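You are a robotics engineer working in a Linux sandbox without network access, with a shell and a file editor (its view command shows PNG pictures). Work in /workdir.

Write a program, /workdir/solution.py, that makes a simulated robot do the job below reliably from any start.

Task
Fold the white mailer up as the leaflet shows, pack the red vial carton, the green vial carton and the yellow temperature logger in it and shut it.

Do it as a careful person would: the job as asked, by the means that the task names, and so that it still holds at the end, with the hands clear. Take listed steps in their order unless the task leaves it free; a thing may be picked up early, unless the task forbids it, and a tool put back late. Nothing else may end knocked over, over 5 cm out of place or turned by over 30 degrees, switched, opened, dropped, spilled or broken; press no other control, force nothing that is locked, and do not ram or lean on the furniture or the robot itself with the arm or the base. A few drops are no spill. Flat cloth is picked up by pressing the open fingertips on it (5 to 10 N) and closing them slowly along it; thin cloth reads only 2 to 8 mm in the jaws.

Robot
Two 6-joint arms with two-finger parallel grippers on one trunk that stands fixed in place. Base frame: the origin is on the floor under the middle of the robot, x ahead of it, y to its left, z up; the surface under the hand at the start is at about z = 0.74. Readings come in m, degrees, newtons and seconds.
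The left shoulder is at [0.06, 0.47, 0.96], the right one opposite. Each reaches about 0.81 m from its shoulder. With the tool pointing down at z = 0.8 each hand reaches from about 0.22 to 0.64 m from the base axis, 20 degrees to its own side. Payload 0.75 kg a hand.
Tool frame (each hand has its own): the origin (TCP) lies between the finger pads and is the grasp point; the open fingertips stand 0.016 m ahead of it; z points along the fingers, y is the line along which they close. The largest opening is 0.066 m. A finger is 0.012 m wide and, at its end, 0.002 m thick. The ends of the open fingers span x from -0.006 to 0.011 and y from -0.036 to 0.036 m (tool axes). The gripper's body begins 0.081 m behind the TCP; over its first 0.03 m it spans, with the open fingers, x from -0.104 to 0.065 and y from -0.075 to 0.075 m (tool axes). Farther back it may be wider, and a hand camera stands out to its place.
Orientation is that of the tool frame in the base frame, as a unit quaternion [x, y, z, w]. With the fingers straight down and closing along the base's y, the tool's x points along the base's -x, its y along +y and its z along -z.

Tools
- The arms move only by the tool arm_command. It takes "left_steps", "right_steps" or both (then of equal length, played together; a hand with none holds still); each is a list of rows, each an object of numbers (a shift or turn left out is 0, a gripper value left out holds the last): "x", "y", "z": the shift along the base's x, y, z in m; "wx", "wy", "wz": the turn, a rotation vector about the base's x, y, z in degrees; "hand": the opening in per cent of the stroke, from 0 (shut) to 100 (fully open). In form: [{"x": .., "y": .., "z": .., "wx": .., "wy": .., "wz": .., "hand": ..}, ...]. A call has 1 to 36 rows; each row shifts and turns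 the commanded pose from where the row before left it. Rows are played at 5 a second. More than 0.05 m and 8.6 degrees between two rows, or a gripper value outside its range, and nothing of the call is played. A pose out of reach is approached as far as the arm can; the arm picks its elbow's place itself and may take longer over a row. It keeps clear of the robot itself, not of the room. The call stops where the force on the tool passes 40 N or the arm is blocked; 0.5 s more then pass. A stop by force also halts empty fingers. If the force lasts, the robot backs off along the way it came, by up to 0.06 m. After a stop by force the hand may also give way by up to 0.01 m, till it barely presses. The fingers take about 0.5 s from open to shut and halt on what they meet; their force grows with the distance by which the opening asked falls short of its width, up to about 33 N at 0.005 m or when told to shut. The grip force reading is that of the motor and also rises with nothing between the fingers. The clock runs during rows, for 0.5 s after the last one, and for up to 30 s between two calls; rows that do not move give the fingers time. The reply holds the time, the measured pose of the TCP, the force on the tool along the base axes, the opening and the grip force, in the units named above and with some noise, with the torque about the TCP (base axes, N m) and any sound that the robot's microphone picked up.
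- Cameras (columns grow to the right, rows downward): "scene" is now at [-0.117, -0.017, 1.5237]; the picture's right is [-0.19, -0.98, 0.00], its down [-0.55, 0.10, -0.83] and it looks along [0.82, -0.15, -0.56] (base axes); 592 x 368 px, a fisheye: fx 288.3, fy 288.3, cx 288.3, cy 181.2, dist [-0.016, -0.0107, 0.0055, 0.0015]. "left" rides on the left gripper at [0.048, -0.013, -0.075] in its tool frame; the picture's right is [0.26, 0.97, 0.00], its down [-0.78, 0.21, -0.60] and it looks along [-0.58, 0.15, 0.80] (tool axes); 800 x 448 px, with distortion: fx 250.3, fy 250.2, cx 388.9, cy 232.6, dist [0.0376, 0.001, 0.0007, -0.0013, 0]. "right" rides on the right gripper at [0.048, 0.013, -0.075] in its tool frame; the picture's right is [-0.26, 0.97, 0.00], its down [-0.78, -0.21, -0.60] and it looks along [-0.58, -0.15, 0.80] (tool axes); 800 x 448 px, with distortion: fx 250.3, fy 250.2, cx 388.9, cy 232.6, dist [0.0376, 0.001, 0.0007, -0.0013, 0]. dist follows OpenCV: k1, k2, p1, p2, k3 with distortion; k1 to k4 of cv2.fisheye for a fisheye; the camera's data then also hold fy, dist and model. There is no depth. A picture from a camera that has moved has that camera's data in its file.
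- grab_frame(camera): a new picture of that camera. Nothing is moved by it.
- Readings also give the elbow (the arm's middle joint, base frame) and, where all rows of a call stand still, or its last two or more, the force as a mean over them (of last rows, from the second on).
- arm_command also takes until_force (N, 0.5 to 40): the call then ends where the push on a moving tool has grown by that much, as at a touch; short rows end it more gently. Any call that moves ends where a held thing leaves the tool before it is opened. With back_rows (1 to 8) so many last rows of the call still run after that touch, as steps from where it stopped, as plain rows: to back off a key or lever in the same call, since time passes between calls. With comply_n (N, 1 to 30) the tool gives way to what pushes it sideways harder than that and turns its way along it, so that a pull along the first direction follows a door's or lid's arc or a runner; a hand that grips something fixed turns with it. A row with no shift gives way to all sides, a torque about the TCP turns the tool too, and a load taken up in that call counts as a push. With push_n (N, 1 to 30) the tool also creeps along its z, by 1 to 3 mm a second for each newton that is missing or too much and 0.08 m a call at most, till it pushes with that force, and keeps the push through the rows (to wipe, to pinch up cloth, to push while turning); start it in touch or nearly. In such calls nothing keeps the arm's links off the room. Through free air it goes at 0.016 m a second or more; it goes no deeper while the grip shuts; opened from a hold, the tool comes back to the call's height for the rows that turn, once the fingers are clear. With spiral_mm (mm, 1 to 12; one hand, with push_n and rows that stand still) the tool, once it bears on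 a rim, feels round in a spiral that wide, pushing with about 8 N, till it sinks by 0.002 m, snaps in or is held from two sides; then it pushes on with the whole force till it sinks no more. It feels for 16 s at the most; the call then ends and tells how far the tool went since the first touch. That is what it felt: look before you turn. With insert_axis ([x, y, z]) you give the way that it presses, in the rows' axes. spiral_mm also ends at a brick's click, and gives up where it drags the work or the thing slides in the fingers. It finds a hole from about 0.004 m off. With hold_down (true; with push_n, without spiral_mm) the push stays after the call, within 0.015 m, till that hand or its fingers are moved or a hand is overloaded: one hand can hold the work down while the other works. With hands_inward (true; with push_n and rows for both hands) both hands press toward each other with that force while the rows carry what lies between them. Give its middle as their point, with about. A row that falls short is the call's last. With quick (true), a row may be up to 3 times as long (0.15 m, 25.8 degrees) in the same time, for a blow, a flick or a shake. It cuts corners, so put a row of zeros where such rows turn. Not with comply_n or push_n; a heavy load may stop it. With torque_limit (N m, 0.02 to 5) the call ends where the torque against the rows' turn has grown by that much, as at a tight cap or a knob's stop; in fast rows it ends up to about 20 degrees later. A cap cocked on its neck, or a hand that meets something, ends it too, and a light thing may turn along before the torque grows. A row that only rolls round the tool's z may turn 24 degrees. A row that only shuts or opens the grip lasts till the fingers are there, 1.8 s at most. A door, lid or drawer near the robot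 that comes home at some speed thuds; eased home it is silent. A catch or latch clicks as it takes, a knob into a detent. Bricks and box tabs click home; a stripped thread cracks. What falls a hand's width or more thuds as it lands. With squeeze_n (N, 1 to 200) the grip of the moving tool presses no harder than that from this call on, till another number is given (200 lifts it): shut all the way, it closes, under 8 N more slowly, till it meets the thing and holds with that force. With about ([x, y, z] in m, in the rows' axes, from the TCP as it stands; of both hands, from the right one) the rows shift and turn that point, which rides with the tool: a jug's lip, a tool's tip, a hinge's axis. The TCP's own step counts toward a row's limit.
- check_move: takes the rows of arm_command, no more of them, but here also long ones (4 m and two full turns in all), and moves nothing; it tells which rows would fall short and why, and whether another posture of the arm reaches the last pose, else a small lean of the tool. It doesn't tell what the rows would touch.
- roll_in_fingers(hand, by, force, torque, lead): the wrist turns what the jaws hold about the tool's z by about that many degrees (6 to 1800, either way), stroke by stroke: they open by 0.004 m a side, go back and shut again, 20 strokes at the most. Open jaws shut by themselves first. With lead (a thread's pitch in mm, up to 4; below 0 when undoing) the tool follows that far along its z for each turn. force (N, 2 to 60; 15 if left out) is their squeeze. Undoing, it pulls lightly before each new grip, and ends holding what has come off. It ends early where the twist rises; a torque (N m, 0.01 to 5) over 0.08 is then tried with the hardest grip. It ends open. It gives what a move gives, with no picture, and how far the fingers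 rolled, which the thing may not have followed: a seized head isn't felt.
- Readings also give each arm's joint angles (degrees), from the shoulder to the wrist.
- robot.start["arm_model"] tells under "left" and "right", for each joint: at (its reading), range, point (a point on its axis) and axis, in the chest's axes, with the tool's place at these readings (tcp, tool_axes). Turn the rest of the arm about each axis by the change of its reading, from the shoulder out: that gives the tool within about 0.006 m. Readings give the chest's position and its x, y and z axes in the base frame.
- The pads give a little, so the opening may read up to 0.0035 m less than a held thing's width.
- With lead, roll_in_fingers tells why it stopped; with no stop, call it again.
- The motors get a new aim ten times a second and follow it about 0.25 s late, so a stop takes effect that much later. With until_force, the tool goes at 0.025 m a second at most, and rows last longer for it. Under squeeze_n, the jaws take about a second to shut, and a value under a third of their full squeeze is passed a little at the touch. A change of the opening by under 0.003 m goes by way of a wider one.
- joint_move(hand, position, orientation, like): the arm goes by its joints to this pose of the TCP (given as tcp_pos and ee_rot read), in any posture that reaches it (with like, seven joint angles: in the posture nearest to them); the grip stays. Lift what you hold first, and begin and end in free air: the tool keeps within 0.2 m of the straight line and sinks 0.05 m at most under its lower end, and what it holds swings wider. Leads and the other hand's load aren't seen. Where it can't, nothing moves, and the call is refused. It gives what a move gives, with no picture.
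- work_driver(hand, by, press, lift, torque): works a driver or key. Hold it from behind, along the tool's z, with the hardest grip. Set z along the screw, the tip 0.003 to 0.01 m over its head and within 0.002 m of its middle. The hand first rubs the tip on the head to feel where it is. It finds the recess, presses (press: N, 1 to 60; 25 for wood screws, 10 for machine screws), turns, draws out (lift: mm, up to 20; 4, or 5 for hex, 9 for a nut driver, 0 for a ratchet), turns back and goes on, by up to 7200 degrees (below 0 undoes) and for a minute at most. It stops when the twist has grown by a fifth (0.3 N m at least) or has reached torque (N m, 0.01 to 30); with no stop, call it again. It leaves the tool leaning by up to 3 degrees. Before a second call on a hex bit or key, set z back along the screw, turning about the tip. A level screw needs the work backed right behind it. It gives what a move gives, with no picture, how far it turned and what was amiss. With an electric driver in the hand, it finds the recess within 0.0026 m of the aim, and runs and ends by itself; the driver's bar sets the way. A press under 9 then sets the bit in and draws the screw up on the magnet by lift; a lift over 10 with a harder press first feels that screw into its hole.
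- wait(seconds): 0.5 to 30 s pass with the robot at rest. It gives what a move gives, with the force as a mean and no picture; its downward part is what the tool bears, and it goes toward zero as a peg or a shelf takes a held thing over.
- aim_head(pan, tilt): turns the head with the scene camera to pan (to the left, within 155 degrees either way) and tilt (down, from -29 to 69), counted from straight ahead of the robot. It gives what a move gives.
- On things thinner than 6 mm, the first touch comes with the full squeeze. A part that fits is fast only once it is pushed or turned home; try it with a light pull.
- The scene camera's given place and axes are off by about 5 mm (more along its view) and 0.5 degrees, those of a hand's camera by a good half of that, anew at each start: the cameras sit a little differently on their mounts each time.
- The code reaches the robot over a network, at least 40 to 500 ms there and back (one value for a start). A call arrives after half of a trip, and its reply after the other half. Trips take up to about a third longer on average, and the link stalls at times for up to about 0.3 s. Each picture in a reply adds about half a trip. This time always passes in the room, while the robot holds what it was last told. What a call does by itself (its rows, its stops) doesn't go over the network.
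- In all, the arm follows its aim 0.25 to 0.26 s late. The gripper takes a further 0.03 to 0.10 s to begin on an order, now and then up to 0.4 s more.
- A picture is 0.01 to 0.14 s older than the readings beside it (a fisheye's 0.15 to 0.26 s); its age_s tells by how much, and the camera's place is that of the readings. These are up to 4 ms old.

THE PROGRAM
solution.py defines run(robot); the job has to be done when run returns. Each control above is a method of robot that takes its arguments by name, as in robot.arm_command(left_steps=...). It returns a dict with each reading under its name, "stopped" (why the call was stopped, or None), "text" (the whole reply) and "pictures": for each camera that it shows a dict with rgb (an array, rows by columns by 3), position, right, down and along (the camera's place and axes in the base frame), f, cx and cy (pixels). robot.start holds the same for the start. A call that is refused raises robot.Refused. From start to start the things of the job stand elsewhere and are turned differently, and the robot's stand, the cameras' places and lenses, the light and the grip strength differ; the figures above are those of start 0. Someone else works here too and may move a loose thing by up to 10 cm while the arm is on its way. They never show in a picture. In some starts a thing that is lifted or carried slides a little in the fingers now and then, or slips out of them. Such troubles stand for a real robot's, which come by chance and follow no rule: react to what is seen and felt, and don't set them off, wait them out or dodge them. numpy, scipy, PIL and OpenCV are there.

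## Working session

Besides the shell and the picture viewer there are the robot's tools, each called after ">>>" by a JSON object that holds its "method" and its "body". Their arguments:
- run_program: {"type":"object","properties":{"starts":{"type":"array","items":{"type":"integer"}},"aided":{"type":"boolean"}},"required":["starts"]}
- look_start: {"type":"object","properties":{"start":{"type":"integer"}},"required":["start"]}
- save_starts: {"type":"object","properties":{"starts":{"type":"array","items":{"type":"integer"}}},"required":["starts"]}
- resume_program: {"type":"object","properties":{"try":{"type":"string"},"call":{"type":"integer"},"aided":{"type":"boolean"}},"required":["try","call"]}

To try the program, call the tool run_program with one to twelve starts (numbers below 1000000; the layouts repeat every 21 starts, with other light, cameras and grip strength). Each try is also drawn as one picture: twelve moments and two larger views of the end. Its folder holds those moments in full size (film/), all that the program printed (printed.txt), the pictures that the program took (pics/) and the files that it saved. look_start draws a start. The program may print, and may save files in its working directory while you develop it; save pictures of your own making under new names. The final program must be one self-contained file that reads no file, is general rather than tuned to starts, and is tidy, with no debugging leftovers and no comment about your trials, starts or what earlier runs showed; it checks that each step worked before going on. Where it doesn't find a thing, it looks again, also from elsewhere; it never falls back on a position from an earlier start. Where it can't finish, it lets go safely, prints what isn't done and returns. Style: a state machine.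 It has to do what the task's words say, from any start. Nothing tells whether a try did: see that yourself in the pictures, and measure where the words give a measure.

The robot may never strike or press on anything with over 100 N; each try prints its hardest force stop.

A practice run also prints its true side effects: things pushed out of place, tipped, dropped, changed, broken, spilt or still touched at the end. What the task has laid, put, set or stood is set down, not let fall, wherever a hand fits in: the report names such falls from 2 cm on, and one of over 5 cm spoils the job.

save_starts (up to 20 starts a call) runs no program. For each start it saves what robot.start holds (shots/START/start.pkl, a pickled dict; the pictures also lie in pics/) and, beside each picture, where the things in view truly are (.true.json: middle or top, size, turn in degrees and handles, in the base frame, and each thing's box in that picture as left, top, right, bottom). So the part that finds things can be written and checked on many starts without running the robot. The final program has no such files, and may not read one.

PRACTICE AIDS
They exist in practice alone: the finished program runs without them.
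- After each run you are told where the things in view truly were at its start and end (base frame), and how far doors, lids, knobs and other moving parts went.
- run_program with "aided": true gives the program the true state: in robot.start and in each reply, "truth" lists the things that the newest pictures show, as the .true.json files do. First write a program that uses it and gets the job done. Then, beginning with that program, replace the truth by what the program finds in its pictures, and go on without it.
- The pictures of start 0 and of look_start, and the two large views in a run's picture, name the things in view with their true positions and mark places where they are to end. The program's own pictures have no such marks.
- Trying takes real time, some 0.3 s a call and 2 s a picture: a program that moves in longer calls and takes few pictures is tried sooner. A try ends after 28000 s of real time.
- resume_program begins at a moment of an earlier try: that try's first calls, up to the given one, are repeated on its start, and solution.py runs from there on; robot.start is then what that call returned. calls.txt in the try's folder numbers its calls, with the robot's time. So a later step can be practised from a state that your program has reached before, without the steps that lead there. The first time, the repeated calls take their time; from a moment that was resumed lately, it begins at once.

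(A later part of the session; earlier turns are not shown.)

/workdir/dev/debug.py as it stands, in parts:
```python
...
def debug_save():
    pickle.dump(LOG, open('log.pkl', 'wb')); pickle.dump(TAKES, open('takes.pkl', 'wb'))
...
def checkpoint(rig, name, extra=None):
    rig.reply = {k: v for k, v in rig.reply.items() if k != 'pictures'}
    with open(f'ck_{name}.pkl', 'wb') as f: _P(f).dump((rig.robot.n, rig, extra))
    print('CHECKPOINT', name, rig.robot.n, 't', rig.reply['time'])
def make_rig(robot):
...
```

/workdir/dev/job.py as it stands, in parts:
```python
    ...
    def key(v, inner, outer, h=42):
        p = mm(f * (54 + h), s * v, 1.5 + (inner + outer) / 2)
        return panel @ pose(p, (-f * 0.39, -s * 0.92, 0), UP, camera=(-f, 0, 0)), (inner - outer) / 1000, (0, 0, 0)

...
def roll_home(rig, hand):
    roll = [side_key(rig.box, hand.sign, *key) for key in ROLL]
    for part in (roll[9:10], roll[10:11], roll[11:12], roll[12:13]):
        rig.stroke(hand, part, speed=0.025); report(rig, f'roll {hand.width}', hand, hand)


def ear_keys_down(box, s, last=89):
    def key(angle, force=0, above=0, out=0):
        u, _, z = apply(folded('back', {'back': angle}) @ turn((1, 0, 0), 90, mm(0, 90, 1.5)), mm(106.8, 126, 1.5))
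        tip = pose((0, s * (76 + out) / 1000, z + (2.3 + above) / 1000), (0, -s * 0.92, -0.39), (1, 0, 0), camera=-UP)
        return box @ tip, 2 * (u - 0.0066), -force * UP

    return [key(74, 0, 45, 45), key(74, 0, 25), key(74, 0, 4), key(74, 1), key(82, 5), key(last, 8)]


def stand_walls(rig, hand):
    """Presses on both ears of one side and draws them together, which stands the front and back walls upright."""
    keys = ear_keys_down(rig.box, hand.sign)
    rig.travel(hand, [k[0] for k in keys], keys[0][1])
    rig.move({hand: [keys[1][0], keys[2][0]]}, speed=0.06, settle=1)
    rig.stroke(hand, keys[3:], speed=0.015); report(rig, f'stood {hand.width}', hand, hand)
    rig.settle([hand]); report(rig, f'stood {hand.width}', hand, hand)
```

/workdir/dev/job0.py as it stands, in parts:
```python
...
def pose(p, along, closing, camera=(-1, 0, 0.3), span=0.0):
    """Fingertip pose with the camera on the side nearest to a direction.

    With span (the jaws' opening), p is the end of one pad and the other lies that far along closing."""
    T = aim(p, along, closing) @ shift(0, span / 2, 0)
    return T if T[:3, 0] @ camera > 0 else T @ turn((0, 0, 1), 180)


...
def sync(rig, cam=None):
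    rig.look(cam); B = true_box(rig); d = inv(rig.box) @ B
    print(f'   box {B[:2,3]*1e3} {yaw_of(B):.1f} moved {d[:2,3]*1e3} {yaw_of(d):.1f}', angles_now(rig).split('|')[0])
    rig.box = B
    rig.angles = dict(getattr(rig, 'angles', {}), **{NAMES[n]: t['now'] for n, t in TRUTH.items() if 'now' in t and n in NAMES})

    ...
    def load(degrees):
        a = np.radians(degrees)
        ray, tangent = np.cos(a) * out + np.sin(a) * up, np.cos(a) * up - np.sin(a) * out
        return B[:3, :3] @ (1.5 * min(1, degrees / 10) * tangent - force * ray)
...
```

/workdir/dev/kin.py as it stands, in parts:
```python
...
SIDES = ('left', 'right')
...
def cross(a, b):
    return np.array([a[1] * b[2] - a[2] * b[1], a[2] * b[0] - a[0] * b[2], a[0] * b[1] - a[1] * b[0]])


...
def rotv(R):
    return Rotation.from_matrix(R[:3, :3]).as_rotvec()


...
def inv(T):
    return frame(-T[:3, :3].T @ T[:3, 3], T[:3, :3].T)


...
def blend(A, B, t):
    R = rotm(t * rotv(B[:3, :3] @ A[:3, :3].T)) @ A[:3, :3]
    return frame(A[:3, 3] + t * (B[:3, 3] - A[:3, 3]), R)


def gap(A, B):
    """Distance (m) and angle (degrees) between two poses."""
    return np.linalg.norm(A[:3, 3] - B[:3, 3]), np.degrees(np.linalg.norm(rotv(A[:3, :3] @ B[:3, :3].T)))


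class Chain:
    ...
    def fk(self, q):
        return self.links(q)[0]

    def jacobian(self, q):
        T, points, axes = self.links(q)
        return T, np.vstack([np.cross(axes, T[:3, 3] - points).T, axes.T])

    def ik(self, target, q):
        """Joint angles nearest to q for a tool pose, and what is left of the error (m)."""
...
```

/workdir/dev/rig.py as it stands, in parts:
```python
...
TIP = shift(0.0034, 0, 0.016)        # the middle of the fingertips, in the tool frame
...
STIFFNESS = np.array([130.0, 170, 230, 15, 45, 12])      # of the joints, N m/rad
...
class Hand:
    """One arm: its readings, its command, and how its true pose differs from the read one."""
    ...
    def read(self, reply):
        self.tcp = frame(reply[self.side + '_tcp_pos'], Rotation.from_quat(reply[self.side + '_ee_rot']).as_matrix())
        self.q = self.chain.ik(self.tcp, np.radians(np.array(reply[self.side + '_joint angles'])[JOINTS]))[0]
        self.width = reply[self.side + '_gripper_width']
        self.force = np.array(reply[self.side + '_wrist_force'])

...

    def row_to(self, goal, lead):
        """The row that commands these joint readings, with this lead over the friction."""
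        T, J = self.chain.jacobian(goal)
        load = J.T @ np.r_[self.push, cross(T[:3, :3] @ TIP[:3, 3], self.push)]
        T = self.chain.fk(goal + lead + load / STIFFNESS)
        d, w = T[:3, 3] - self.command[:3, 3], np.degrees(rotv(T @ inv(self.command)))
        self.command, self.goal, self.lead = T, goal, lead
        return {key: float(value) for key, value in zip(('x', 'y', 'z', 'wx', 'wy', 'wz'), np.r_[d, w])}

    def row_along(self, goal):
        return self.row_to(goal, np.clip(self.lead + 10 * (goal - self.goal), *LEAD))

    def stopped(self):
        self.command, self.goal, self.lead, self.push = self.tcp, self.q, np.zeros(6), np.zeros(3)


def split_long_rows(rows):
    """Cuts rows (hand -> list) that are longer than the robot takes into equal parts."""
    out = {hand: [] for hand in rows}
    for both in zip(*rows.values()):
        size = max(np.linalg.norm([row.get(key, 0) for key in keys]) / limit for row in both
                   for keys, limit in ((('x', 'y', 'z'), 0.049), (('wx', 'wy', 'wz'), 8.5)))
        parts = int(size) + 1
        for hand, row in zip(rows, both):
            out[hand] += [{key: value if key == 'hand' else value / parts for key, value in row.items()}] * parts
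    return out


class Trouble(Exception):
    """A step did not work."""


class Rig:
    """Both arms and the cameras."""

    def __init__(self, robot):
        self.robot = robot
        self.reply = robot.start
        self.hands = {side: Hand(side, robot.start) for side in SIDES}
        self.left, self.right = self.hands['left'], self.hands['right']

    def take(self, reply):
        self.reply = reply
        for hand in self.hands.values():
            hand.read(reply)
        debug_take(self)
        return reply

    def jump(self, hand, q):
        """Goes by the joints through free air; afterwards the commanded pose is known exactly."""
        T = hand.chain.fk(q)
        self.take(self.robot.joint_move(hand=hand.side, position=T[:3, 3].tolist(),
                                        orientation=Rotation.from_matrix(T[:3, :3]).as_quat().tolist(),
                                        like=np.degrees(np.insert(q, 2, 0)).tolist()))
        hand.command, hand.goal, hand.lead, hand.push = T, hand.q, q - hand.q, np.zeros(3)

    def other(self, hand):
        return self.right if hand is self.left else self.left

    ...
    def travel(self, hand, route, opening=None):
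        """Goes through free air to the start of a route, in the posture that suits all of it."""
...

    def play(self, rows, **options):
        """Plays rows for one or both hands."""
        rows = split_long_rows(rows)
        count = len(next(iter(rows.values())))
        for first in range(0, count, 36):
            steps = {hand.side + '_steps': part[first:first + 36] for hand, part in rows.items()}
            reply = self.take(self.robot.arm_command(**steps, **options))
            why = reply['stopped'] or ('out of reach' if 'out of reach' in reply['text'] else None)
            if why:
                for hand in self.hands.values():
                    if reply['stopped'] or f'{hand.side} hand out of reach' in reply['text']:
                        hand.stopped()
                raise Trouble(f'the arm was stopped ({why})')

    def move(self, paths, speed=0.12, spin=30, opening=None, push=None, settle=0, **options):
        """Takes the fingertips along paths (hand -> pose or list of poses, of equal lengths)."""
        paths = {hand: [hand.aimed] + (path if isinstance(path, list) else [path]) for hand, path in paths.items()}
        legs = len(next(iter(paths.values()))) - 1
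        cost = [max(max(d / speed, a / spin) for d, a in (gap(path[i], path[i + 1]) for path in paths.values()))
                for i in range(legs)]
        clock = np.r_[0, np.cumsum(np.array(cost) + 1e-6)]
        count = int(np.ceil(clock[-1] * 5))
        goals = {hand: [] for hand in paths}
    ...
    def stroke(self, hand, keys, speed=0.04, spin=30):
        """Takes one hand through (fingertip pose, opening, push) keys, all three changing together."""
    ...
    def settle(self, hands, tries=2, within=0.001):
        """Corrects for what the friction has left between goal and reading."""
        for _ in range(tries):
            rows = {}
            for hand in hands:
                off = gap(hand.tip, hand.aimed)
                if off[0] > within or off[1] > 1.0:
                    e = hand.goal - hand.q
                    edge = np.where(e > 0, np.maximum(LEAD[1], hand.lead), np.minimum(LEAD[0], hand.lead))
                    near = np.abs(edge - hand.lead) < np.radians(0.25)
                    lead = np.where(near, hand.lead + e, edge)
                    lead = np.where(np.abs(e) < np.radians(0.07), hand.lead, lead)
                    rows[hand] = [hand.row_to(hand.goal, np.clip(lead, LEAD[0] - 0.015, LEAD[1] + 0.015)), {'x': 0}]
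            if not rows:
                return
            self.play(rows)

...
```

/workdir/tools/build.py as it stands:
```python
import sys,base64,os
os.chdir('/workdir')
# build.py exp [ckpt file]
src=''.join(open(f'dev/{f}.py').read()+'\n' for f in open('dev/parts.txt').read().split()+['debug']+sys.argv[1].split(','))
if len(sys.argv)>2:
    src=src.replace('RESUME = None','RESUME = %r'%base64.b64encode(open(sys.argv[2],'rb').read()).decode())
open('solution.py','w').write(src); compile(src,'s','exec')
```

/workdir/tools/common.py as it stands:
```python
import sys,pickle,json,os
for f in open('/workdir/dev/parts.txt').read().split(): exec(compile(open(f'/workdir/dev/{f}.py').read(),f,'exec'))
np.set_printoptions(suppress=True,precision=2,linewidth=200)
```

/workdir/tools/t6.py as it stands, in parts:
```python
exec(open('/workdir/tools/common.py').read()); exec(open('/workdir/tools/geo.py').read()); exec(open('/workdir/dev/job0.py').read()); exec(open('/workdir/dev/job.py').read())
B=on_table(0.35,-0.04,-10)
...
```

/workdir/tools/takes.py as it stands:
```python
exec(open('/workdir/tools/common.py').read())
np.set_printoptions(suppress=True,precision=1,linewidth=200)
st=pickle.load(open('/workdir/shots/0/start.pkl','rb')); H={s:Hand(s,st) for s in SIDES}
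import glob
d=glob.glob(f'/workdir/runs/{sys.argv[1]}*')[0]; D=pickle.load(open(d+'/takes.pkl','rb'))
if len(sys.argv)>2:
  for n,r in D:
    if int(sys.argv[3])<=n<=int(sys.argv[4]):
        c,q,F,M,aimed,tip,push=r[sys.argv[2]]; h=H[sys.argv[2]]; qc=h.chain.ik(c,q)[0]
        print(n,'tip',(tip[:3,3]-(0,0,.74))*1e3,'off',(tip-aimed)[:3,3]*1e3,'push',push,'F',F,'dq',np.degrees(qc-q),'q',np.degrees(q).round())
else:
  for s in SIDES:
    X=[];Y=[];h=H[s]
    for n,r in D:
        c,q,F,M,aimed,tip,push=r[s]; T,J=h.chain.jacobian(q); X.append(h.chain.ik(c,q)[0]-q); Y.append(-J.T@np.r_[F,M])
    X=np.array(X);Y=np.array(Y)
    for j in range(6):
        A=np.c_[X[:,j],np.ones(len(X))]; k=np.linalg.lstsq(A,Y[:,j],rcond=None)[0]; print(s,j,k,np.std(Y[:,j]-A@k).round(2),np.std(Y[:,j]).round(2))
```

>>> {"method": "resume_program", "body": {"try": "039_start0", "call": 216, "aided": true}}

```text
start 0: the program crashed; ended at 346 s after 31 calls; force stops 0; side effects: mailer right side is still touched; mailer right inner is still touched; mailer left front ear is still touched; mailer left back ear is still touched; picture: runs/043_start0/film.png
truly, at the start (base frame, m): white mailer middle [0.323, -0.028, 0.741], turned -106.0 degrees; red vial carton middle [0.319, 0.277, 0.756], turned -115.0 degrees; white mailer inside top [0.327, -0.029, 0.743], turned -106.0 degrees; green vial carton middle [0.436, 0.258, 0.756], turned -93.0 degrees; yellow temperature logger middle [0.35, -0.436, 0.749], turned -130.0 degrees; white mailer left wall top middle [0.367, 0.126, 0.741], turned to 0.0 degrees (shut 90.0, open 0.0); white mailer left outer wall middle [0.358, 0.092, 0.741], turned to -0.0 degrees (shut 90.0, open 0.0); white mailer left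 front ear middle [0.274, 0.105, 0.741], turned to -0.0 degrees (shut 90.0, open 0.0); white mailer left inner wall middle [0.377, 0.159, 0.741], turned to 0.0 degrees (shut 90.0, open 0.0); white mailer right back ear middle [0.372, -0.16, 0.741], turned to 0.0 degrees (shut 90.0, open 0.0); white mailer right outer wall middle [0.288, -0.148, 0.741], turned to -0.0 degrees (shut 90.0, open 0.0); white mailer right wall top middle [0.278, -0.181, 0.741], turned to 0.0 degrees (shut 90.0, open 0.0); white mailer left back ear middle [0.435, 0.058, 0.741], turned to 0.0 degrees (shut 90.0, open 0.0); white mailer right inner wall middle [0.269, -0.214, 0.741], turned to 0.0 degrees (shut 90.0, open 0.0); white mailer back wall middle [0.405, -0.051, 0.741], turned to -0.0 degrees (shut 90.0, open 0.0); white mailer front wall middle [0.241, -0.004, 0.741], turned to 0.0 degrees (shut 90.0, open 0.0)
truly, at the end (base frame, m): white mailer middle [0.392, -0.027, 0.741], turned -92.0 degrees; red vial carton middle [0.319, 0.277, 0.756], turned -115.0 degrees; white mailer inside top [0.396, -0.027, 0.743], turned -92.0 degrees; green vial carton middle [0.436, 0.258, 0.756], turned -93.0 degrees; yellow temperature logger middle [0.35, -0.436, 0.749], turned -130.0 degrees; white mailer right front ear middle [0.355, -0.116, 0.774], turned to 90.0 degrees (shut 90.0, open 0.0); white mailer right inner wall middle [0.389, -0.106, 0.781], turned to 128.8 degrees (shut 90.0, open 0.0); white mailer right outer wall middle [0.389, -0.12, 0.773], turned to 90.4 degrees (shut 90.0, open 0.0); white mailer right wall top middle [0.389, -0.118, 0.808], turned to 30.5 degrees (shut 90.0, open 0.0); white mailer left front ear middle [0.36, 0.064, 0.774], turned to 88.3 degrees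 (shut 90.0, open 0.0); white mailer left back ear middle [0.429, 0.06, 0.775], turned to 93.4 degrees (shut 90.0, open 0.0); white mailer right back ear middle [0.424, -0.118, 0.775], turned to 89.9 degrees (shut 90.0, open 0.0); white mailer left outer wall middle [0.395, 0.098, 0.742], turned to 0.2 degrees (shut 90.0, open 0.0); white mailer left lid wing middle [0.466, 0.076, 0.856], turned to 0.1 degrees (shut 90.0, open 0.0); white mailer front wall middle [0.334, -0.026, 0.772], turned to 82.8 degrees (shut 90.0, open 0.0); white mailer right lid wing middle [0.455, -0.134, 0.857], turned to 13.6 degrees (shut 90.0, open 0.0)
truly, parts that move: white mailer left wall top turns from 90 (shut) to 0 (open) degrees: 0 at the start, 0 to 0.2 on the way, 0.2 at the end; white mailer left outer wall turns from 90 (shut) to 0 (open) degrees: -0 at the start, -0 to 0.5 on the way, 0.2 at the end; white mailer left front ear turns from 90 (shut) to 0 (open) degrees: -0 at the start, -0 to 88.3 on the way, 88.3 at the end; white mailer left inner wall turns from 90 (shut) to 0 (open) degrees: 0 at the start, 0 to 0 on the way, -0 at the end; white mailer right back ear turns from 90 (shut) to 0 (open) degrees: 0 at the start, 0 to 118.6 on the way, 89.9 at the end; white mailer right outer wall turns from 90 (shut) to 0 (open) degrees: -0 at the start, -0 to 97 on the way, 90.4 at the end; white mailer right wall top turns from 90 (shut) to 0 (open) degrees: 0 at the start, 0 to 30.5 on the way, 30.5 at the end; white mailer left back ear turns from 90 (shut) to 0 (open) degrees: 0 at the start, 0 to 93.4 on the way, 93.4 at the end
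02 tip [-14.9 -73.2  60.2] off [ 1.1 -1.6 -0. ] F [-5.8 -7.9  3.2] Rwall top=23 Rinner=56 Router=97 Rfront ear=118 Lfront ear=85 Rback ear=118 Lback ear=90 front=73 back=73 Rwing=14 | box 392 -32 0 -2 t0
   box [391.9 -32.1] -1.9 moved [0.1 0. ] -0.3 Rwall top=23 Rinner=56 Router=97 Rfront ear=118 Lfront ear=85 Rback ear=118 Lback ear=90 front=73 back=72 Rwing=14 
   box [391.9 -31. ] -1.9 moved [-0.   1.1] -0.0 Rwall top=23 Rinner=58 Router=97 Rfront ear=113 Rback ear=114 Lfront ear=85 front=72 Rwing=14 Lback ear=90 back=72 
CHECKPOINT cupped 230 t 325.0
[238] stood 0.0229 tip [ 0.4 77.2 58.5] off [0.4 1.2 1.3] F [-5.7  3.6 18.7] Rwall top=24 Rinner=63 Router=92 Lfront ear=84 Rfront ear=108 Lback ear=90 Rback ear=103 Rwing=14 | box 391 -30 0 -2 t0
[241] stood 0.0225 tip [ 0.3 76.9 58.4] off [0.3 0.9 1.2] F [ 4.4  0.1 20.6] Rwall top=24 Rinner=63 Lfront ear=85 Router=92 Rfront ear=106 Lback ear=90 Rback ear=102 Rwing=14 | box 391 -30 0 -2 t0
   box [391.2 -29.8] -2.1 moved [-0.8  1.2] -0.2 Rwall top=24 Rinner=63 Lfront ear=85 Router=92 Rfront ear=106 Lback ear=90 Rback ear=102 Rwing=14 
CHECKPOINT stood 242 t 340.0
[244] roll 0.0563 tip [-16.1 -70.3  43.4] off [-0.1 -0.2 -0.3] F [-6.  -9.1  3.4] Rinner=89 Rwall top=24 Rfront ear=96 Router=91 Lfront ear=85 Lback ear=90 Rback ear=95 front=83 | box 391 -30 0 -2 t0
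[246] roll 0.038 tip [-15.7 -78.3  29.3] off [ 0.3 -2.1 -1.2] F [0.3 0.7 6.1] Rinner=120 Rfront ear=91 Router=90 Rwall top=21 Lfront ear=85 Lback ear=90 Rback ear=91 front=83 back=81 | box 392 -29 0 -2 t0
<247> stopped in row 3 (right hand): the held thing left the tool; the commanded pose is now the measured one
Traceback (most recent call last):
  File "solution.py", line 1148, in run
    roll_home(rig,R); sync(rig)
    ~~~~~~~~~^^^^^^^
  File "solution.py", line 1119, in roll_home
    rig.stroke(hand, part, speed=0.025); report(rig, f'roll {hand.width}', hand, hand)
    ~~~~~~~~~~^^^^^^^^^^^^^^^^^^^^^^^^^
  File "solution.py", line 688, in stroke
    self.play({hand: rows})
    ~~~~~~~~~^^^^^^^^^^^^^^
  File "solution.py", line 628, in play
    raise Trouble(f'the arm was stopped ({why})')
<run_path>.Trouble: the arm was stopped (stopped in row 3 (right hand): the held thing left the tool; the commanded pose is now the measured one)
```

```bash
cd /workdir && python3 tools/takes.py 036; python3 tools/takes.py 039; python3 tools/takes.py 041
```

```text
left 0 [0.5 0.2] 1.07 1.07
left 1 [1.5 0.2] 2.69 2.69
left 2 [-3.3 -0.2] 2.38 2.43
left 3 [ 0.1 -0. ] 0.5 0.5
left 4 [ 0.4 -0.5] 1.66 1.67
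left 5 [-0.  0.] 0.09 0.09
right 0 [0.7 0.2] 0.59 0.59
right 1 [27.3  3.7] 2.86 3.27
right 2 [-10.1   1.5] 2.01 2.2
right 3 [ 0.8 -0.1] 0.31 0.32
right 4 [ 1.6 -0.1] 1.03 1.03
right 5 [-0. -0.] 0.08 0.08
left 0 [0.6 0.2] 0.58 0.59
left 1 [36.7  6.5] 4.54 5.03
left 2 [-0.8  3.9] 2.39 2.39
left 3 [ 0.1 -0.2] 0.35 0.35
left 4 [-0.6  0.2] 1.3 1.3
left 5 [ 0.1 -0. ] 0.05 0.05
right 0 [-0.8  0.4] 1.26 1.27
right 1 [-1.1 -0.5] 1.3 1.31
right 2 [-2.7 -0. ] 2.66 2.7
right 3 [0.4 0.1] 0.62 0.63
right 4 [ 7.  -0.1] 1.74 1.82
right 5 [-0.  0.] 0.09 0.09
left 0 [4.  0.5] 0.56 0.56
left 1 [162.6   5.9] 2.54 7.05
left 2 [50.1  3.2] 3.76 3.85
left 3 [0.1 0.1] 0.16 0.16
left 4 [13.4 -0.3] 0.87 1.09
left 5 [-0.2  0. ] 0.03 0.03
right 0 [-1.1  0.7] 0.46 0.47
right 1 [-2.9 -0.4] 1.37 1.39
right 2 [-15.8  -0.1] 2.17 2.26
right 3 [0.9 0. ] 0.43 0.45
right 4 [-7.7  0.5] 1.35 1.36
right 5 [ 0.2 -0. ] 0.05 0.06
```

```bash
cd /workdir && cat > /tmp/a.py <<'E'
exec(open('/workdir/tools/common.py').read())
import glob
st=pickle.load(open('/workdir/shots/0/start.pkl','rb')); H={s:Hand(s,st) for s in SIDES}
for s in SIDES:
  X=[];Y=[];Q=[];h=H[s];ID=[]
  for run in ('033','036','039','040','041','043'):
    D=pickle.load(open(glob.glob(f'/workdir/runs/{run}*')[0]+'/takes.pkl','rb'))
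    for n,r in D[:-1]:
        c,q,F,M,aimed,tip,push=r[s]; T,J=h.chain.jacobian(q); X.append(h.chain.ik(c,q)[0]-q); Y.append(-J.T@np.r_[F,M]); Q.append(q); ID.append((run,n))
  X=np.array(X);Y=np.array(Y);Q=np.array(Q); ok=(np.abs(X)<0.1).all(1)&(np.abs(Q[:,4])>0.3)
  print(s,ok.sum(),len(ok))
  for j in range(6):
    A=np.c_[X[ok,j],np.ones(ok.sum())]; w=np.ones(len(A))
    for _ in range(20):
        k=np.linalg.lstsq(A*w[:,None],Y[ok,j]*w,rcond=None)[0]; r=Y[ok,j]-A@k; w=1/np.sqrt(1+(r/(2*np.median(abs(r))))**2)
    print(j,k,'res deg med',np.degrees(np.median(abs(r))/k[0]).round(3),'90%',np.degrees(np.percentile(abs(r),90)/k[0]).round(3), 'range',np.degrees(np.percentile(X[ok,j],[5,95])))
E
python3 /tmp/a.py
```

```text
left 167 188
0 [145.15   0.03] res deg med 0.121 90% 0.597 range [-0.18  0.49]
1 [185.27   4.71] res deg med 0.368 90% 1.087 range [-2.39  2.45]
2 [332.04   2.59] res deg med 0.239 90% 0.447 range [-0.84  0.8 ]
3 [43.8  -0.01] res deg med 0.218 90% 0.778 range [-0.8   0.55]
4 [174.15  -0.11] res deg med 0.206 90% 0.69 range [-0.68  0.42]
5 [ 2.14 -0.01] res deg med 0.997 90% 2.474 range [-0.61  0.45]
right 170 188
0 [54.82  0.13] res deg med 0.392 90% 1.172 range [-0.22  0.5 ]
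1 [148.26   3.34] res deg med 0.43 90% 1.093 range [-2.18  1.03]
2 [322.98   1.43] res deg med 0.096 90% 0.265 range [-0.78  0.48]
3 [35.44 -0.01] res deg med 0.258 90% 1.063 range [-0.66  0.54]
4 [133.22   0.13] res deg med 0.342 90% 0.799 range [-0.99  0.34]
5 [ 3.51 -0.02] res deg med 0.544 90% 1.753 range [-0.46  0.53]
```

```bash
cd /workdir && python3 - <<'E'
s=open('dev/rig.py').read()
a=s.index("    def row_to(self"); b=s.index("    def row_along")
s=s[:a]+'''    def row_to(self, goal, lead):
        """The row (tool pose and opening) that commands these joint readings, with this lead over the friction."""
        T, J = self.chain.jacobian(goal)
        load = J.T @ np.r_[self.push, cross(T[:3, :3] @ TIP[:3, 3], self.push)]
        self.goal, self.lead = goal, lead
        return {'pose': self.chain.fk(goal + lead + load / STIFFNESS)}

'''+s[b:]
a=s.index("def split_long_rows"); b=s.index("class Trouble")
s=s[:a]+'''def split_long_rows(rows):
    """Cuts rows (hand -> list) that are longer than the robot takes into equal parts; gives each its pose."""
    out, last = {hand: [] for hand in rows}, {hand: hand.command for hand in rows}
    for both in zip(*rows.values()):
        goals = {hand: row.get('pose', last[hand]) for hand, row in zip(rows, both)}
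        parts = 1 + int(max((gap(last[hand], goals[hand]) / np.array([0.049, 8.5])).max() for hand in rows))
        for hand, row in zip(rows, both):
            out[hand] += [dict(row, pose=blend(last[hand], goals[hand], (i + 1) / parts)) for i in range(parts)]
        last = goals
    return out


def as_steps(start, rows):
    """Rows in the robot's own form: each a shift and a turn from the one before."""
    steps = []
    for before, row in zip([start] + [row['pose'] for row in rows], rows):
        change = np.r_[(row['pose'] - before)[:3, 3], np.degrees(rotv(row['pose'] @ inv(before)))]
        steps.append(dict(zip(('x', 'y', 'z', 'wx', 'wy', 'wz'), change.tolist())))
        if 'hand' in row:
            steps[-1]['hand'] = row['hand']
    return steps


'''+s[b:]
a=s.index("    def jump(self"); b=s.index("    def other(self")
s=s[:a]+'''    def command(self, hand, T, q):
        """Goes to a tool pose by the joints; afterwards the commanded pose is known exactly."""
        self.take(self.robot.joint_move(hand=hand.side, position=T[:3, 3].tolist(),
                                        orientation=Rotation.from_matrix(T[:3, :3]).as_quat().tolist(),
                                        like=np.degrees(np.insert(q, 2, 0)).tolist()))
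        hand.command = T

    def jump(self, hand, q):
        self.command(hand, hand.chain.fk(q), q)
        hand.goal, hand.lead, hand.push = hand.q, q - hand.q, np.zeros(3)

'''+s[b:]
a=s.index("    def play(self"); b=s.index("    def move(self")
s=s[:a]+'''    def play(self, rows, **options):
        """Plays rows for one or both hands."""
        rows = split_long_rows(rows)
        while count := min(36, *map(len, rows.values())):
            steps = {hand.side + '_steps': as_steps(hand.command, part[:count]) for hand, part in rows.items()}
            reply = self.take(self.robot.arm_command(**steps, **options))
            why = reply['stopped'] or ('out of reach' if 'out of reach' in reply['text'] else '')
            slipped = re.search(r'row (\\d+).*held thing left', why)
            if why and not slipped:
                for hand in self.hands.values():
                    if reply['stopped'] or f'{hand.side} hand out of reach' in reply['text']:
                        hand.stopped()
                raise Trouble(f'the arm was stopped ({why})')
            count = int(slipped[1]) if slipped else count
            for hand, part in rows.items():
                hand.command, rows[hand] = part[count - 1]['pose'], part[count:]
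            if slipped:     # card that gives way in the jaws counts as a thing that has left them
                for hand in self.hands.values():
                    self.command(hand, hand.command, hand.q)

'''+s[b:]
s=s.replace("{'x': 0}","{}")
open('dev/rig.py','w').write(s)
s=open('dev/kin.py').read()
open('dev/kin.py','w').write("import re\n\n"+s)
s=open('dev/job.py').read()
s=s.replace("key(74, 1), key(82, 5), key(last, 8)]","key(74, 1), key(82, 9), key(last, 18, -4)]").replace("def ear_keys_down(box, s, last=89)","def ear_keys_down(box, s, last=92)")
open('dev/job.py','w').write(s)
E
cat > dev/e4.py <<'E'
def run(robot):
  try:
    rig,_=make_rig(robot); L,R=rig.left,rig.right
    stand_walls(rig,L); sync(rig)
    checkpoint(rig,'stood')
    roll_home(rig,R); sync(rig)
    checkpoint(rig,'rolled')
  finally: debug_save()
E
python3 tools/build.py job0,job,e4 runs/043_start0/ck_cupped.pkl
```

```text
(no output)
```

>>> {"method": "resume_program", "body": {"try": "043_start0", "call": 230, "aided": true}}

```text
start 0: the program ran to its end; ended at 349 s after 21 calls; force stops 0; side effects: mailer right side is still touched; mailer right inner is still touched; mailer left front ear is still touched; mailer left back ear is still touched; picture: runs/044_start0/film.png
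truly, at the start (base frame, m): white mailer middle [0.323, -0.028, 0.741], turned -106.0 degrees; red vial carton middle [0.319, 0.277, 0.756], turned -115.0 degrees; white mailer inside top [0.327, -0.029, 0.743], turned -106.0 degrees; green vial carton middle [0.436, 0.258, 0.756], turned -93.0 degrees; yellow temperature logger middle [0.35, -0.436, 0.749], turned -130.0 degrees; white mailer left wall top middle [0.367, 0.126, 0.741], turned to 0.0 degrees (shut 90.0, open 0.0); white mailer left outer wall middle [0.358, 0.092, 0.741], turned to -0.0 degrees (shut 90.0, open 0.0); white mailer left front ear middle [0.274, 0.105, 0.741], turned to -0.0 degrees (shut 90.0, open 0.0); white mailer left inner wall middle [0.377, 0.159, 0.741], turned to 0.0 degrees (shut 90.0, open 0.0); white mailer right back ear middle [0.372, -0.16, 0.741], turned to 0.0 degrees (shut 90.0, open 0.0); white mailer right outer wall middle [0.288, -0.148, 0.741], turned to -0.0 degrees (shut 90.0, open 0.0); white mailer right wall top middle [0.278, -0.181, 0.741], turned to 0.0 degrees (shut 90.0, open 0.0); white mailer left back ear middle [0.435, 0.058, 0.741], turned to 0.0 degrees (shut 90.0, open 0.0); white mailer right inner wall middle [0.269, -0.214, 0.741], turned to 0.0 degrees (shut 90.0, open 0.0); white mailer back wall middle [0.405, -0.051, 0.741], turned to -0.0 degrees (shut 90.0, open 0.0); white mailer front wall middle [0.241, -0.004, 0.741], turned to 0.0 degrees (shut 90.0, open 0.0)
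truly, at the end (base frame, m): white mailer middle [0.391, -0.025, 0.741], turned -89.0 degrees; red vial carton middle [0.319, 0.277, 0.756], turned -115.0 degrees; white mailer inside top [0.395, -0.025, 0.743], turned -89.0 degrees; green vial carton middle [0.436, 0.258, 0.756], turned -93.0 degrees; yellow temperature logger middle [0.35, -0.436, 0.749], turned -130.0 degrees; white mailer right front ear middle [0.36, -0.116, 0.773], turned to 89.9 degrees (shut 90.0, open 0.0); white mailer right inner wall middle [0.392, -0.11, 0.778], turned to 123.5 degrees (shut 90.0, open 0.0); white mailer right outer wall middle [0.393, -0.119, 0.773], turned to 90.4 degrees (shut 90.0, open 0.0); white mailer right wall top middle [0.393, -0.116, 0.807], turned to 50.9 degrees (shut 90.0, open 0.0); white mailer left front ear middle [0.356, 0.065, 0.773], turned to 87.2 degrees (shut 90.0, open 0.0); white mailer left back ear middle [0.423, 0.066, 0.774], turned to 87.1 degrees (shut 90.0, open 0.0); white mailer right back ear middle [0.427, -0.115, 0.774], turned to 89.9 degrees (shut 90.0, open 0.0); white mailer left outer wall middle [0.388, 0.099, 0.742], turned to 0.1 degrees (shut 90.0, open 0.0); white mailer left lid wing middle [0.458, 0.081, 0.856], turned to 0.1 degrees (shut 90.0, open 0.0); white mailer front wall middle [0.334, -0.027, 0.773], turned to 85.2 degrees (shut 90.0, open 0.0); white mailer right lid wing middle [0.457, -0.129, 0.857], turned to 13.6 degrees (shut 90.0, open 0.0)
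truly, parts that move: white mailer left wall top turns from 90 (shut) to 0 (open) degrees: 0 at the start, 0 to 0.2 on the way, 0.2 at the end; white mailer left outer wall turns from 90 (shut) to 0 (open) degrees: -0 at the start, -0 to 0.5 on the way, 0.1 at the end; white mailer left front ear turns from 90 (shut) to 0 (open) degrees: -0 at the start, -0 to 89.4 on the way, 87.2 at the end; white mailer left inner wall turns from 90 (shut) to 0 (open) degrees: 0 at the start, 0 to 0 on the way, -0 at the end; white mailer right back ear turns from 90 (shut) to 0 (open) degrees: 0 at the start, 0 to 118.6 on the way, 89.9 at the end; white mailer right outer wall turns from 90 (shut) to 0 (open) degrees: -0 at the start, -0 to 97 on the way, 90.4 at the end; white mailer right wall top turns from 90 (shut) to 0 (open) degrees: 0 at the start, 0 to 50.9 on the way, 50.9 at the end; white mailer left back ear turns from 90 (shut) to 0 (open) degrees: 0 at the start, 0 to 90.5 on the way, 87.1 at the end
[238] stood 0.0154 tip [ 0.9 79.3 55. ] off [0.9 3.3 3.7] F [-5.9  5.  38.2] Rwall top=24 Rinner=65 Lfront ear=80 Lback ear=87 Router=90 Rfront ear=94 Rback ear=92 Rwing=14 | box 391 -30 1 -2 t0
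[241] stood 0.0147 tip [-2.6 77.8 55.7] off [-2.6  1.8  4.3] F [-2.6  4.8  4.9] Rinner=66 Rwall top=23 Lfront ear=82 Lback ear=87 Router=90 Rfront ear=91 Rback ear=91 Rwing=14 | box 390 -29 0 -1 t0
   box [390.3 -29.3] -0.8 moved [-1.7  1.6] 1.1 Rinner=66 Rwall top=23 Lfront ear=82 Lback ear=87 Router=90 Rfront ear=91 Rback ear=91 Rwing=14 
CHECKPOINT stood 242 t 340.8
[244] roll 0.0564 tip [-13.  -70.5  49. ] off [ 3.  -0.4  5.3] F [ -5.3 -10.7   4.2] Rinner=85 Rwall top=24 Rfront ear=90 Router=90 Lfront ear=83 Lback ear=88 Rback ear=90 front=86 | box 391 -29 0 0 t0
[246] roll 0.0429 tip [-14.1 -76.4  35.3] off [ 1.9 -0.3  4.8] F [-2.  -2.2  3.4] Rinner=116 Rfront ear=90 Rwall top=21 Router=87 Lfront ear=88 Lback ear=90 Rback ear=89 front=86 | box 391 -24 0 0 t0
[248] roll 0.0229 tip [-14.1 -81.1  33.3] off [1.9 2.9 6.4] F [-4.5 -6.3  3.2] Rinner=132 Rfront ear=90 Rwall top=23 Router=90 Lfront ear=89 Lback ear=90 Rback ear=90 front=85 Rwing=14 | box 391 -24 1 1 t0
[250] roll 0.0116 tip [-13.3 -88.4  31.7] off [2.7 1.6 5.7] F [-4.7 -7.2  4. ] Rfront ear=90 Rinner=124 Router=90 Rwall top=50 Lfront ear=87 Lback ear=87 Rback ear=90 front=85 Rwing=14 | box 391 -25 0 1 t0
   box [390.8 -25.3] 1.2 moved [0.5 4. ] 2.1 Rfront ear=90 Rinner=124 Router=90 Rwall top=51 Lfront ear=87 Lback ear=87 Rback ear=90 front=85 Rwing=14 
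CHECKPOINT rolled 251 t 348.1
```

```bash
cd /workdir && tail -25 runs/044_start0/calls.txt | cut -c1-250; python3 tools/takes.py 044 left 234 251;  python3 tools/takes.py 044 right 234 251
```

```text
227 322.2 s grab_frame
228 323.4 s arm_command
229 325.0 s arm_command
230 325.1 s grab_frame
231 326.7 s joint_move
232 329.8 s joint_move
233 330.8 s joint_move
234 332.4 s arm_command
235 334.2 s arm_command
236 335.2 s arm_command
237 338.1 s arm_command
238 338.2 s grab_frame
239 339.8 s arm_command
240 340.8 s arm_command
241 340.9 s grab_frame
242 341.1 s grab_frame
243 342.6 s arm_command
244 342.7 s grab_frame
245 344.7 s arm_command
246 344.8 s grab_frame
247 346.2 s arm_command
248 346.3 s grab_frame
249 348.1 s arm_command
250 348.3 s grab_frame
251 348.5 s grab_frame
234 tip [395.1  90.2 105.7] off [-0.3  0.1 -1.7] push [0. 0. 0.] F [-1.2  0.5  0.7] dq [-0.1 -0.3  0.2  0.6 -0.3 -0.2] q [ 28.  33. 111. -85. -54.  38.]
235 tip [393.5  45.   67.5] off [-0.9  0.1 -1. ] push [0. 0. 0.] F [-6.1  4.7  6. ] dq [-5.8 -8.5  6.4 -6.6 -3.2  3.1] q [ 34.  41. 105. -77. -51.  35.]
236 tip [393.9  44.   67.4] off [-0.5 -0.9 -1.1] push [0. 0. 0.] F [-7.3  4.3  5. ] dq [ 0.2 -0.4 -0.2  0.7 -0.1 -0.2] q [ 33.  42. 104. -78. -52.  35.]
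237 tip [395.5  48.2  55. ] off [1.  3.3 3.7] push [ -0.  -0. -18.] F [-5.9  5.  38.2] dq [ 0.1 -1.2  0.1  1.8 -1.6  2. ] q [ 33.  43. 104. -80. -51.  33.]
239 tip [394.4  48.3  55.4] off [-0.   3.3  4.1] push [ -0.  -0. -18.] F [ 6.4 -4.2  1.3] dq [ 0.1  4.4  0.3 -3.3  2.5 -0.8] q [ 33.  43. 104. -79. -52.  33.]
240 tip [391.9  46.9  55.7] off [-2.6  1.9  4.3] push [ -0.  -0. -18.] F [-2.6  4.8  4.9] dq [ 0.2  5.3  0.8 -2.7  1.8  0.4] q [ 33.  43. 104. -78. -52.  33.]
243 tip [391.   46.   55.8] off [-3.4  1.   4.5] push [ -0.  -0. -18.] F [-3.3  3.4  3.3] dq [ 0.4  5.2  0.1 -2.6  1.8 -0.2] q [ 33.  43. 104. -78. -52.  33.]
245 tip [390.6  45.5  55.7] off [-3.9  0.5  4.3] push [ -0.  -0. -18.] F [-2.2  0.8  4.4] dq [ 0.3  5.2  0.3 -2.4  1.9 -0.3] q [ 34.  43. 104. -79. -52.  33.]
247 tip [389.8  44.7  55.8] off [-4.7 -0.2  4.5] push [ -0.  -0. -18.] F [-2.4  0.1  3.7] dq [ 0.2  5.3  0.2 -2.5  1.7 -0.2] q [ 34.  43. 104. -79. -52.  33.]
249 tip [389.2  44.2  55.8] off [-5.3 -0.7  4.5] push [ -0.  -0. -18.] F [-1.5  1.5  3.2] dq [ 0.1  5.3  0.2 -2.4  1.7 -0.1] q [ 34.  43. 104. -79. -52.  33.]
234 tip [ 374.2 -102.8   59.7] off [ 0.4  0.5 -0.5] push [0. 0. 0.] F [-2.5 -4.5  3.5] dq [ 0.1 -0.2 -0.4  0.2  0.1 -0.2] q [ 43.  27. 105.  30.  30.  24.]
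235 tip [ 374.2 -102.7   59.6] off [ 0.4  0.6 -0.6] push [0. 0. 0.] F [-2.4 -4.2  3.5] dq [ 0.1 -0.2 -0.4  0.2  0.2 -0.2] q [ 43.  27. 105.  30.  30.  24.]
236 tip [ 374.2 -102.6   59.6] off [ 0.4  0.7 -0.6] push [0. 0. 0.] F [-2.9 -4.5  3.1] dq [ 0.1 -0.2 -0.3  0.2  0.2 -0.2] q [ 43.  27. 105.  30.  30.  24.]
237 tip [ 374.1 -102.3   59.2] off [ 0.3  1.  -1. ] push [0. 0. 0.] F [-2.7 -3.4  3.3] dq [ 0.1 -0.3 -0.3  0.2  0.2 -0.2] q [ 44.  27. 105.  30.  30.  24.]
239 tip [ 373.9 -102.2   59.3] off [ 0.1  1.1 -0.9] push [0. 0. 0.] F [2.9 3.  1. ] dq [ 0.1 -0.3 -0.3  0.1  0.1 -0.2] q [ 44.  27. 105.  30.  30.  24.]
240 tip [ 373.9 -102.2   59.3] off [ 0.1  1.1 -0.9] push [0. 0. 0.] F [2.9 2.5 0.6] dq [ 0.1 -0.3 -0.3  0.1  0.1 -0.2] q [ 44.  27. 105.  30.  30.  24.]
243 tip [376.2 -99.6  49. ] off [ 3.  -0.4  5.3] push [0. 0. 0.] F [ -5.3 -10.7   4.2] dq [ -8.1  -1.4   1.1  36.6   2.6 -37.5] q [ 52.  28. 104.  -7.  27.  61.]
245 tip [ 375.  -105.5   35.3] off [ 1.9 -0.3  4.8] push [0. 0. 0.] F [-2.  -2.2  3.4] dq [ -2.9  -1.3  -1.2  16.7  -0.7 -16.2] q [ 55.  30. 104. -24.  29.  77.]
247 tip [ 375.  -110.2   33.3] off [2.  2.9 6.4] push [0. 0. 0.] F [-4.5 -6.3  3.2] dq [-0.2  0.2  0.4  2.5 -2.  -1.6] q [ 56.  31. 104. -26.  31.  79.]
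249 tip [ 375.6 -117.4   31.7] off [2.7 1.6 5.7] push [0. 0. 0.] F [-4.7 -7.2  4. ] dq [-0.5 -0.4  1.2  1.7 -4.4  0.6] q [ 56.  32. 102. -28.  35.  78.]
```

```bash
cd /workdir && cat runs/044_start0/printed.txt | head -5 | cut -c1-300; ls runs/044_start0 runs/044_start0/pics | head -30; cat > dev/e4.py <<'E'
def run(robot):
  try:
    rig,_=make_rig(robot); L,R=rig.left,rig.right
    keys = ear_keys_down(rig.box, 1); hand=L
    rig.travel(hand, [k[0] for k in keys], keys[0][1])
    rig.move({hand: [keys[1][0], keys[2][0]]}, speed=0.06, settle=1)
    rig.stroke(hand, keys[3:], speed=0.015)
    show=lambda r: print({k:v for k,v in r.items() if k not in('truth','pictures','text')}['stopped'], [l for l in r['text'].split('\n') if not l.startswith('truth')], '\n')
    show(rig.reply)
    show(rig.robot.grab_frame(camera='left'))
    rig.settle([hand],1); show(rig.reply)
  finally: debug_save()
E
python3 tools/build.py job0,job,e4 runs/043_start0/ck_cupped.pkl
```

```text
[238] stood 0.0154 tip [ 0.9 79.3 55. ] off [0.9 3.3 3.7] F [-5.9  5.  38.2] Rwall top=24 Rinner=65 Lfront ear=80 Lback ear=87 Router=90 Rfront ear=94 Rback ear=92 Rwing=14 | box 391 -30 1 -2 t0
[241] stood 0.0147 tip [-2.6 77.8 55.7] off [-2.6  1.8  4.3] F [-2.6  4.8  4.9] Rinner=66 Rwall top=23 Lfront ear=82 Lback ear=87 Router=90 Rfront ear=91 Rback ear=91 Rwing=14 | box 390 -29 0 -1 t0
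   box [390.3 -29.3] -0.8 moved [-1.7  1.6] 1.1 Rinner=66 Rwall top=23 Lfront ear=82 Lback ear=87 Router=90 Rfront ear=91 Rback ear=91 Rwing=14 
CHECKPOINT stood 242 t 340.8
[244] roll 0.0564 tip [-13.  -70.5  49. ] off [ 3.  -0.4  5.3] F [ -5.3 -10.7   4.2] Rinner=85 Rwall top=24 Rfront ear=90 Router=90 Lfront ear=83 Lback ear=88 Rback ear=90 front=86 | box 391 -29 0 0 t0
runs/044_start0:
calls.txt
ck_rolled.pkl
ck_stood.pkl
film
film.png
log.pkl
pics
printed.txt
solution.py
takes.pkl

runs/044_start0/pics:
277_left.json
277_left.png
285_left.json
285_left.png
288_left.json
288_left.png
289_scene.json
289_scene.png
291_right.json
291_right.png
293_right.json
293_right.png
295_right.json
295_right.png
297_right.json
297_right.png
298_scene.json
```

>>> {"method": "resume_program", "body": {"try": "043_start0", "call": 230, "aided": true}}

```text
start 0: the program crashed; ended at 339 s after 7 calls; force stops 1, the hardest at 40 N; side effects: mailer right inner is still touched; mailer left front ear is still touched; mailer left back ear is still touched; picture: runs/045_start0/film.png
truly, at the start (base frame, m): white mailer middle [0.323, -0.028, 0.741], turned -106.0 degrees; red vial carton middle [0.319, 0.277, 0.756], turned -115.0 degrees; white mailer inside top [0.327, -0.029, 0.743], turned -106.0 degrees; green vial carton middle [0.436, 0.258, 0.756], turned -93.0 degrees; yellow temperature logger middle [0.35, -0.436, 0.749], turned -130.0 degrees; white mailer left wall top middle [0.367, 0.126, 0.741], turned to 0.0 degrees (shut 90.0, open 0.0); white mailer left outer wall middle [0.358, 0.092, 0.741], turned to -0.0 degrees (shut 90.0, open 0.0); white mailer left front ear middle [0.274, 0.105, 0.741], turned to -0.0 degrees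 (shut 90.0, open 0.0); white mailer left inner wall middle [0.377, 0.159, 0.741], turned to 0.0 degrees (shut 90.0, open 0.0); white mailer right back ear middle [0.372, -0.16, 0.741], turned to 0.0 degrees (shut 90.0, open 0.0); white mailer right outer wall middle [0.288, -0.148, 0.741], turned to -0.0 degrees (shut 90.0, open 0.0); white mailer right wall top middle [0.278, -0.181, 0.741], turned to 0.0 degrees (shut 90.0, open 0.0); white mailer left back ear middle [0.435, 0.058, 0.741], turned to 0.0 degrees (shut 90.0, open 0.0); white mailer right inner wall middle [0.269, -0.214, 0.741], turned to 0.0 degrees (shut 90.0, open 0.0); white mailer back wall middle [0.405, -0.051, 0.741], turned to -0.0 degrees (shut 90.0, open 0.0); white mailer front wall middle [0.241, -0.004, 0.741], turned to 0.0 degrees (shut 90.0, open 0.0)
truly, at the end (base frame, m): white mailer middle [0.391, -0.03, 0.741], turned -92.0 degrees; red vial carton middle [0.319, 0.277, 0.756], turned -115.0 degrees; white mailer inside top [0.395, -0.03, 0.743], turned -92.0 degrees; green vial carton middle [0.436, 0.258, 0.756], turned -93.0 degrees; yellow temperature logger middle [0.35, -0.436, 0.749], turned -130.0 degrees; white mailer right inner wall middle [0.389, -0.089, 0.811], turned to 65.0 degrees (shut 90.0, open 0.0); white mailer right wall top middle [0.388, -0.121, 0.808], turned to 23.7 degrees (shut 90.0, open 0.0); white mailer left front ear middle [0.363, 0.065, 0.772], turned to 80.6 degrees (shut 90.0, open 0.0); white mailer left back ear middle [0.428, 0.06, 0.774], turned to 88.0 degrees (shut 90.0, open 0.0); white mailer right outer wall middle [0.388, -0.123, 0.773], turned to 90.5 degrees (shut 90.0, open 0.0); white mailer right front ear middle [0.357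, -0.117, 0.772], turned to 92.9 degrees (shut 90.0, open 0.0); white mailer left outer wall middle [0.396, 0.095, 0.742], turned to 0.5 degrees (shut 90.0, open 0.0); white mailer left lid wing middle [0.462, 0.073, 0.856], turned to 0.1 degrees (shut 90.0, open 0.0); white mailer right lid wing middle [0.449, -0.136, 0.857], turned to 13.6 degrees (shut 90.0, open 0.0); white mailer left wall top middle [0.397, 0.13, 0.742], turned to 0.2 degrees (shut 90.0, open 0.0); white mailer front wall middle [0.336, -0.028, 0.773], turned to 87.8 degrees (shut 90.0, open 0.0)
truly, parts that move: white mailer left wall top turns from 90 (shut) to 0 (open) degrees: 0 at the start, 0 to 0.2 on the way, 0.2 at the end; white mailer left outer wall turns from 90 (shut) to 0 (open) degrees: -0 at the start, -0 to 0.5 on the way, 0.5 at the end; white mailer left front ear turns from 90 (shut) to 0 (open) degrees: -0 at the start, -0 to 84.9 on the way, 80.6 at the end; white mailer left inner wall turns from 90 (shut) to 0 (open) degrees: 0 at the start, 0 to 0 on the way, 0 at the end; white mailer right back ear turns from 90 (shut) to 0 (open) degrees: 0 at the start, 0 to 113.7 on the way, 91 at the end; white mailer right outer wall turns from 90 (shut) to 0 (open) degrees: -0 at the start, -0 to 96.6 on the way, 90.5 at the end; white mailer right wall top turns from 90 (shut) to 0 (open) degrees: 0 at the start, 0 to 23.7 on the way, 23.7 at the end; white mailer left back ear turns from 90 (shut) to 0 (open) degrees: 0 at the start, 0 to 90.1 on the way, 88 at the end
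<237> stopped in row 11 (left hand): the force on the tool passed its limit at 40 N (the readings are from after the stop); the commanded pose is now the measured one
Traceback (most recent call last):
  File "solution.py", line 1165, in run
    rig.stroke(hand, keys[3:], speed=0.015)
    ~~~~~~~~~~^^^^^^^^^^^^^^^^^^^^^^^^^^^^^
  File "solution.py", line 708, in stroke
    self.play({hand: rows})
    ~~~~~~~~~^^^^^^^^^^^^^^
  File "solution.py", line 642, in play
    raise Trouble(f'the arm was stopped ({why})')
<run_path>.Trouble: the arm was stopped (stopped in row 11 (left hand): the force on the tool passed its limit at 40 N (the readings are from after the stop); the commanded pose is now the measured one)
```

```bash
cd /workdir
sed -n '/^def run/,$p' runs/036_start0/solution.py; cat runs/036_start0/printed.txt | head -12 | cut -c1-250; grep -h "front=\|back=" runs/034_start0/printed.txt runs/035_start0/printed.txt runs/033_start0/printed.txt | cut -c1-220 | grep " w "; sed -n '/^def run/,$p' runs/033_start0/solution.py; head -3 runs/036_start0/calls.txt; ls runs/03[3-6]*/ck*
```

```text
def run(robot):
  try:
    rig,_=make_rig(robot); L,R=rig.left,rig.right
    pop_ear(rig,'front',L,R); sync(rig,L)
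    crease_wall(rig,'front',L,R)
    let_go(rig,R,mm(0,-40,90)); sync(rig,L); sync(rig)
    checkpoint(rig,'front')
    slide(rig,on_table(0.39,-0.04,0),140); sync(rig)
    hold(rig,R,(-8,-18),(0,0,-1),(0,1,0),(1,0,0),0.055,13); sync(rig)
    checkpoint(rig,'slid')
    fold_ear(rig,'front',L,78); sync(rig,L)
    fold_ear(rig,'back',L,78); sync(rig,L)
    checkpoint(rig,'lears')
  finally: debug_save()

   box [343.4 -37.6] -11.8 moved [ 0.  -2.9] 0.1 Lfront ear=21 back=78 Rback ear=-11 
[106] pinched 0.002 [ 45.2  34.6 122.7  98.6  39.7 -58.6] tip [-103.1   94.9   10.1] off [-0.1 -1.6  2.4] F [-2.4  0.1  9.7] Lfront ear=42 back=78 Rback ear=-11 Lback ear=-10 | box 343 -38 0 -12 t0
[114] 132 w 0.0024 tip [-18.4  96.7  48.1] off [ 6.5 -0.9  6.9] F [-2.  -0.3 17. ] Lfront ear=-33 Router=-3 Rback ear=-11 Lback ear=-10 front=124 | box 349 -39 2 -13 t1
[116] 159 w 0.0025 tip [-6.3 95.  35. ] off [ 4.1 -1.7 10.3] F [-9.1  4.7 31.6] Lfront ear=-40 Router=-3 Rfront ear=-17 Rback ear=-11 Lback ear=-10 front=147 | box 347 -38 2 -13 t1
   box [344.  -35.6] -11.4 moved [0.2 2.1] 0.4 Rwing=14 Rback ear=-11 Lfront ear=-8 Rfront ear=-8 
   box [344.  -35.6] -11.4 moved [0. 0.] -0.0 Rwing=14 Rback ear=-11 Lfront ear=-8 Rfront ear=-8 
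CHECKPOINT front 123 t 170.8
   box [389.8 -37.9] -2.1 moved [-0.2  2.1] -2.1 Rwing=14 Lfront ear=-8 Rback ear=-11 Rfront ear=-8 Lback ear=-10 
   box [390.6 -37. ] -1.6 moved [0.7 0.9] 0.5 front=77 back=75 Lfront ear=-8 Lback ear=-10 Rfront ear=-8 Rback ear=-11 
CHECKPOINT slid 140 t 193.9
[146] swept tip [-53.8  69.   41.9] off [ 1.1  1.  -2.3] F [-5.2  7.8  6.3] Lfront ear=126 front=81 back=75 Rfront ear=-8 Lback ear=-10 Rback ear=-11 | box 390 -37 0 -2 t0
[148] flat 0.0041 tip [-60.3  67.   40.9] off [ 2.4  1.  -1.7] F [2.3 0.3 1.8] Lfront ear=172 front=78 back=75 Rfront ear=-8 Rback ear=-11 Lback ear=-10 | box 390 -37 0 -2 t0
[119] 132 w 0.0024 tip [-18.5  97.8  48.1] off [6.3 0.2 6.9] F [-2.3 -0.3 15.9] Rinner=5 Lfront ear=-34 Rwall top=3 Router=-10 Louter=3 Rback ear=-11 Lback ear=-10 front=123 | box 351 -39 5 -13 t3
[121] 156 w 0.0027 tip [-8.6 96.  37.3] off [ 3.  -0.7 10.4] F [-8.2  3.7 28.2] Rinner=5 Lfront ear=-41 Rwall top=3 Louter=4 Router=-11 Rfront ear=-8 Lback ear=-10 Rback ear=-11 front=144 | box 348 -38 5 -13 t3
def run(robot):
  try:
    rig,_=make_rig(robot); L,R=rig.left,rig.right
    al=(-0.3,0.55,-0.78)
    crease_wall(rig,'back',L,R,((-32,-126),al,cross(al,UP),UP,0.02))
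    let_go(rig,R,mm(0,-60,110)); sync(rig,L); sync(rig)
    checkpoint(rig,'back')
  finally: debug_save()

1 1.4 s joint_move
2 2.9 s joint_move
3 4.1 s aim_head
runs/033_start0/ck_back.pkl
runs/036_start0/ck_front.pkl
runs/036_start0/ck_lears.pkl
runs/036_start0/ck_slid.pkl
```

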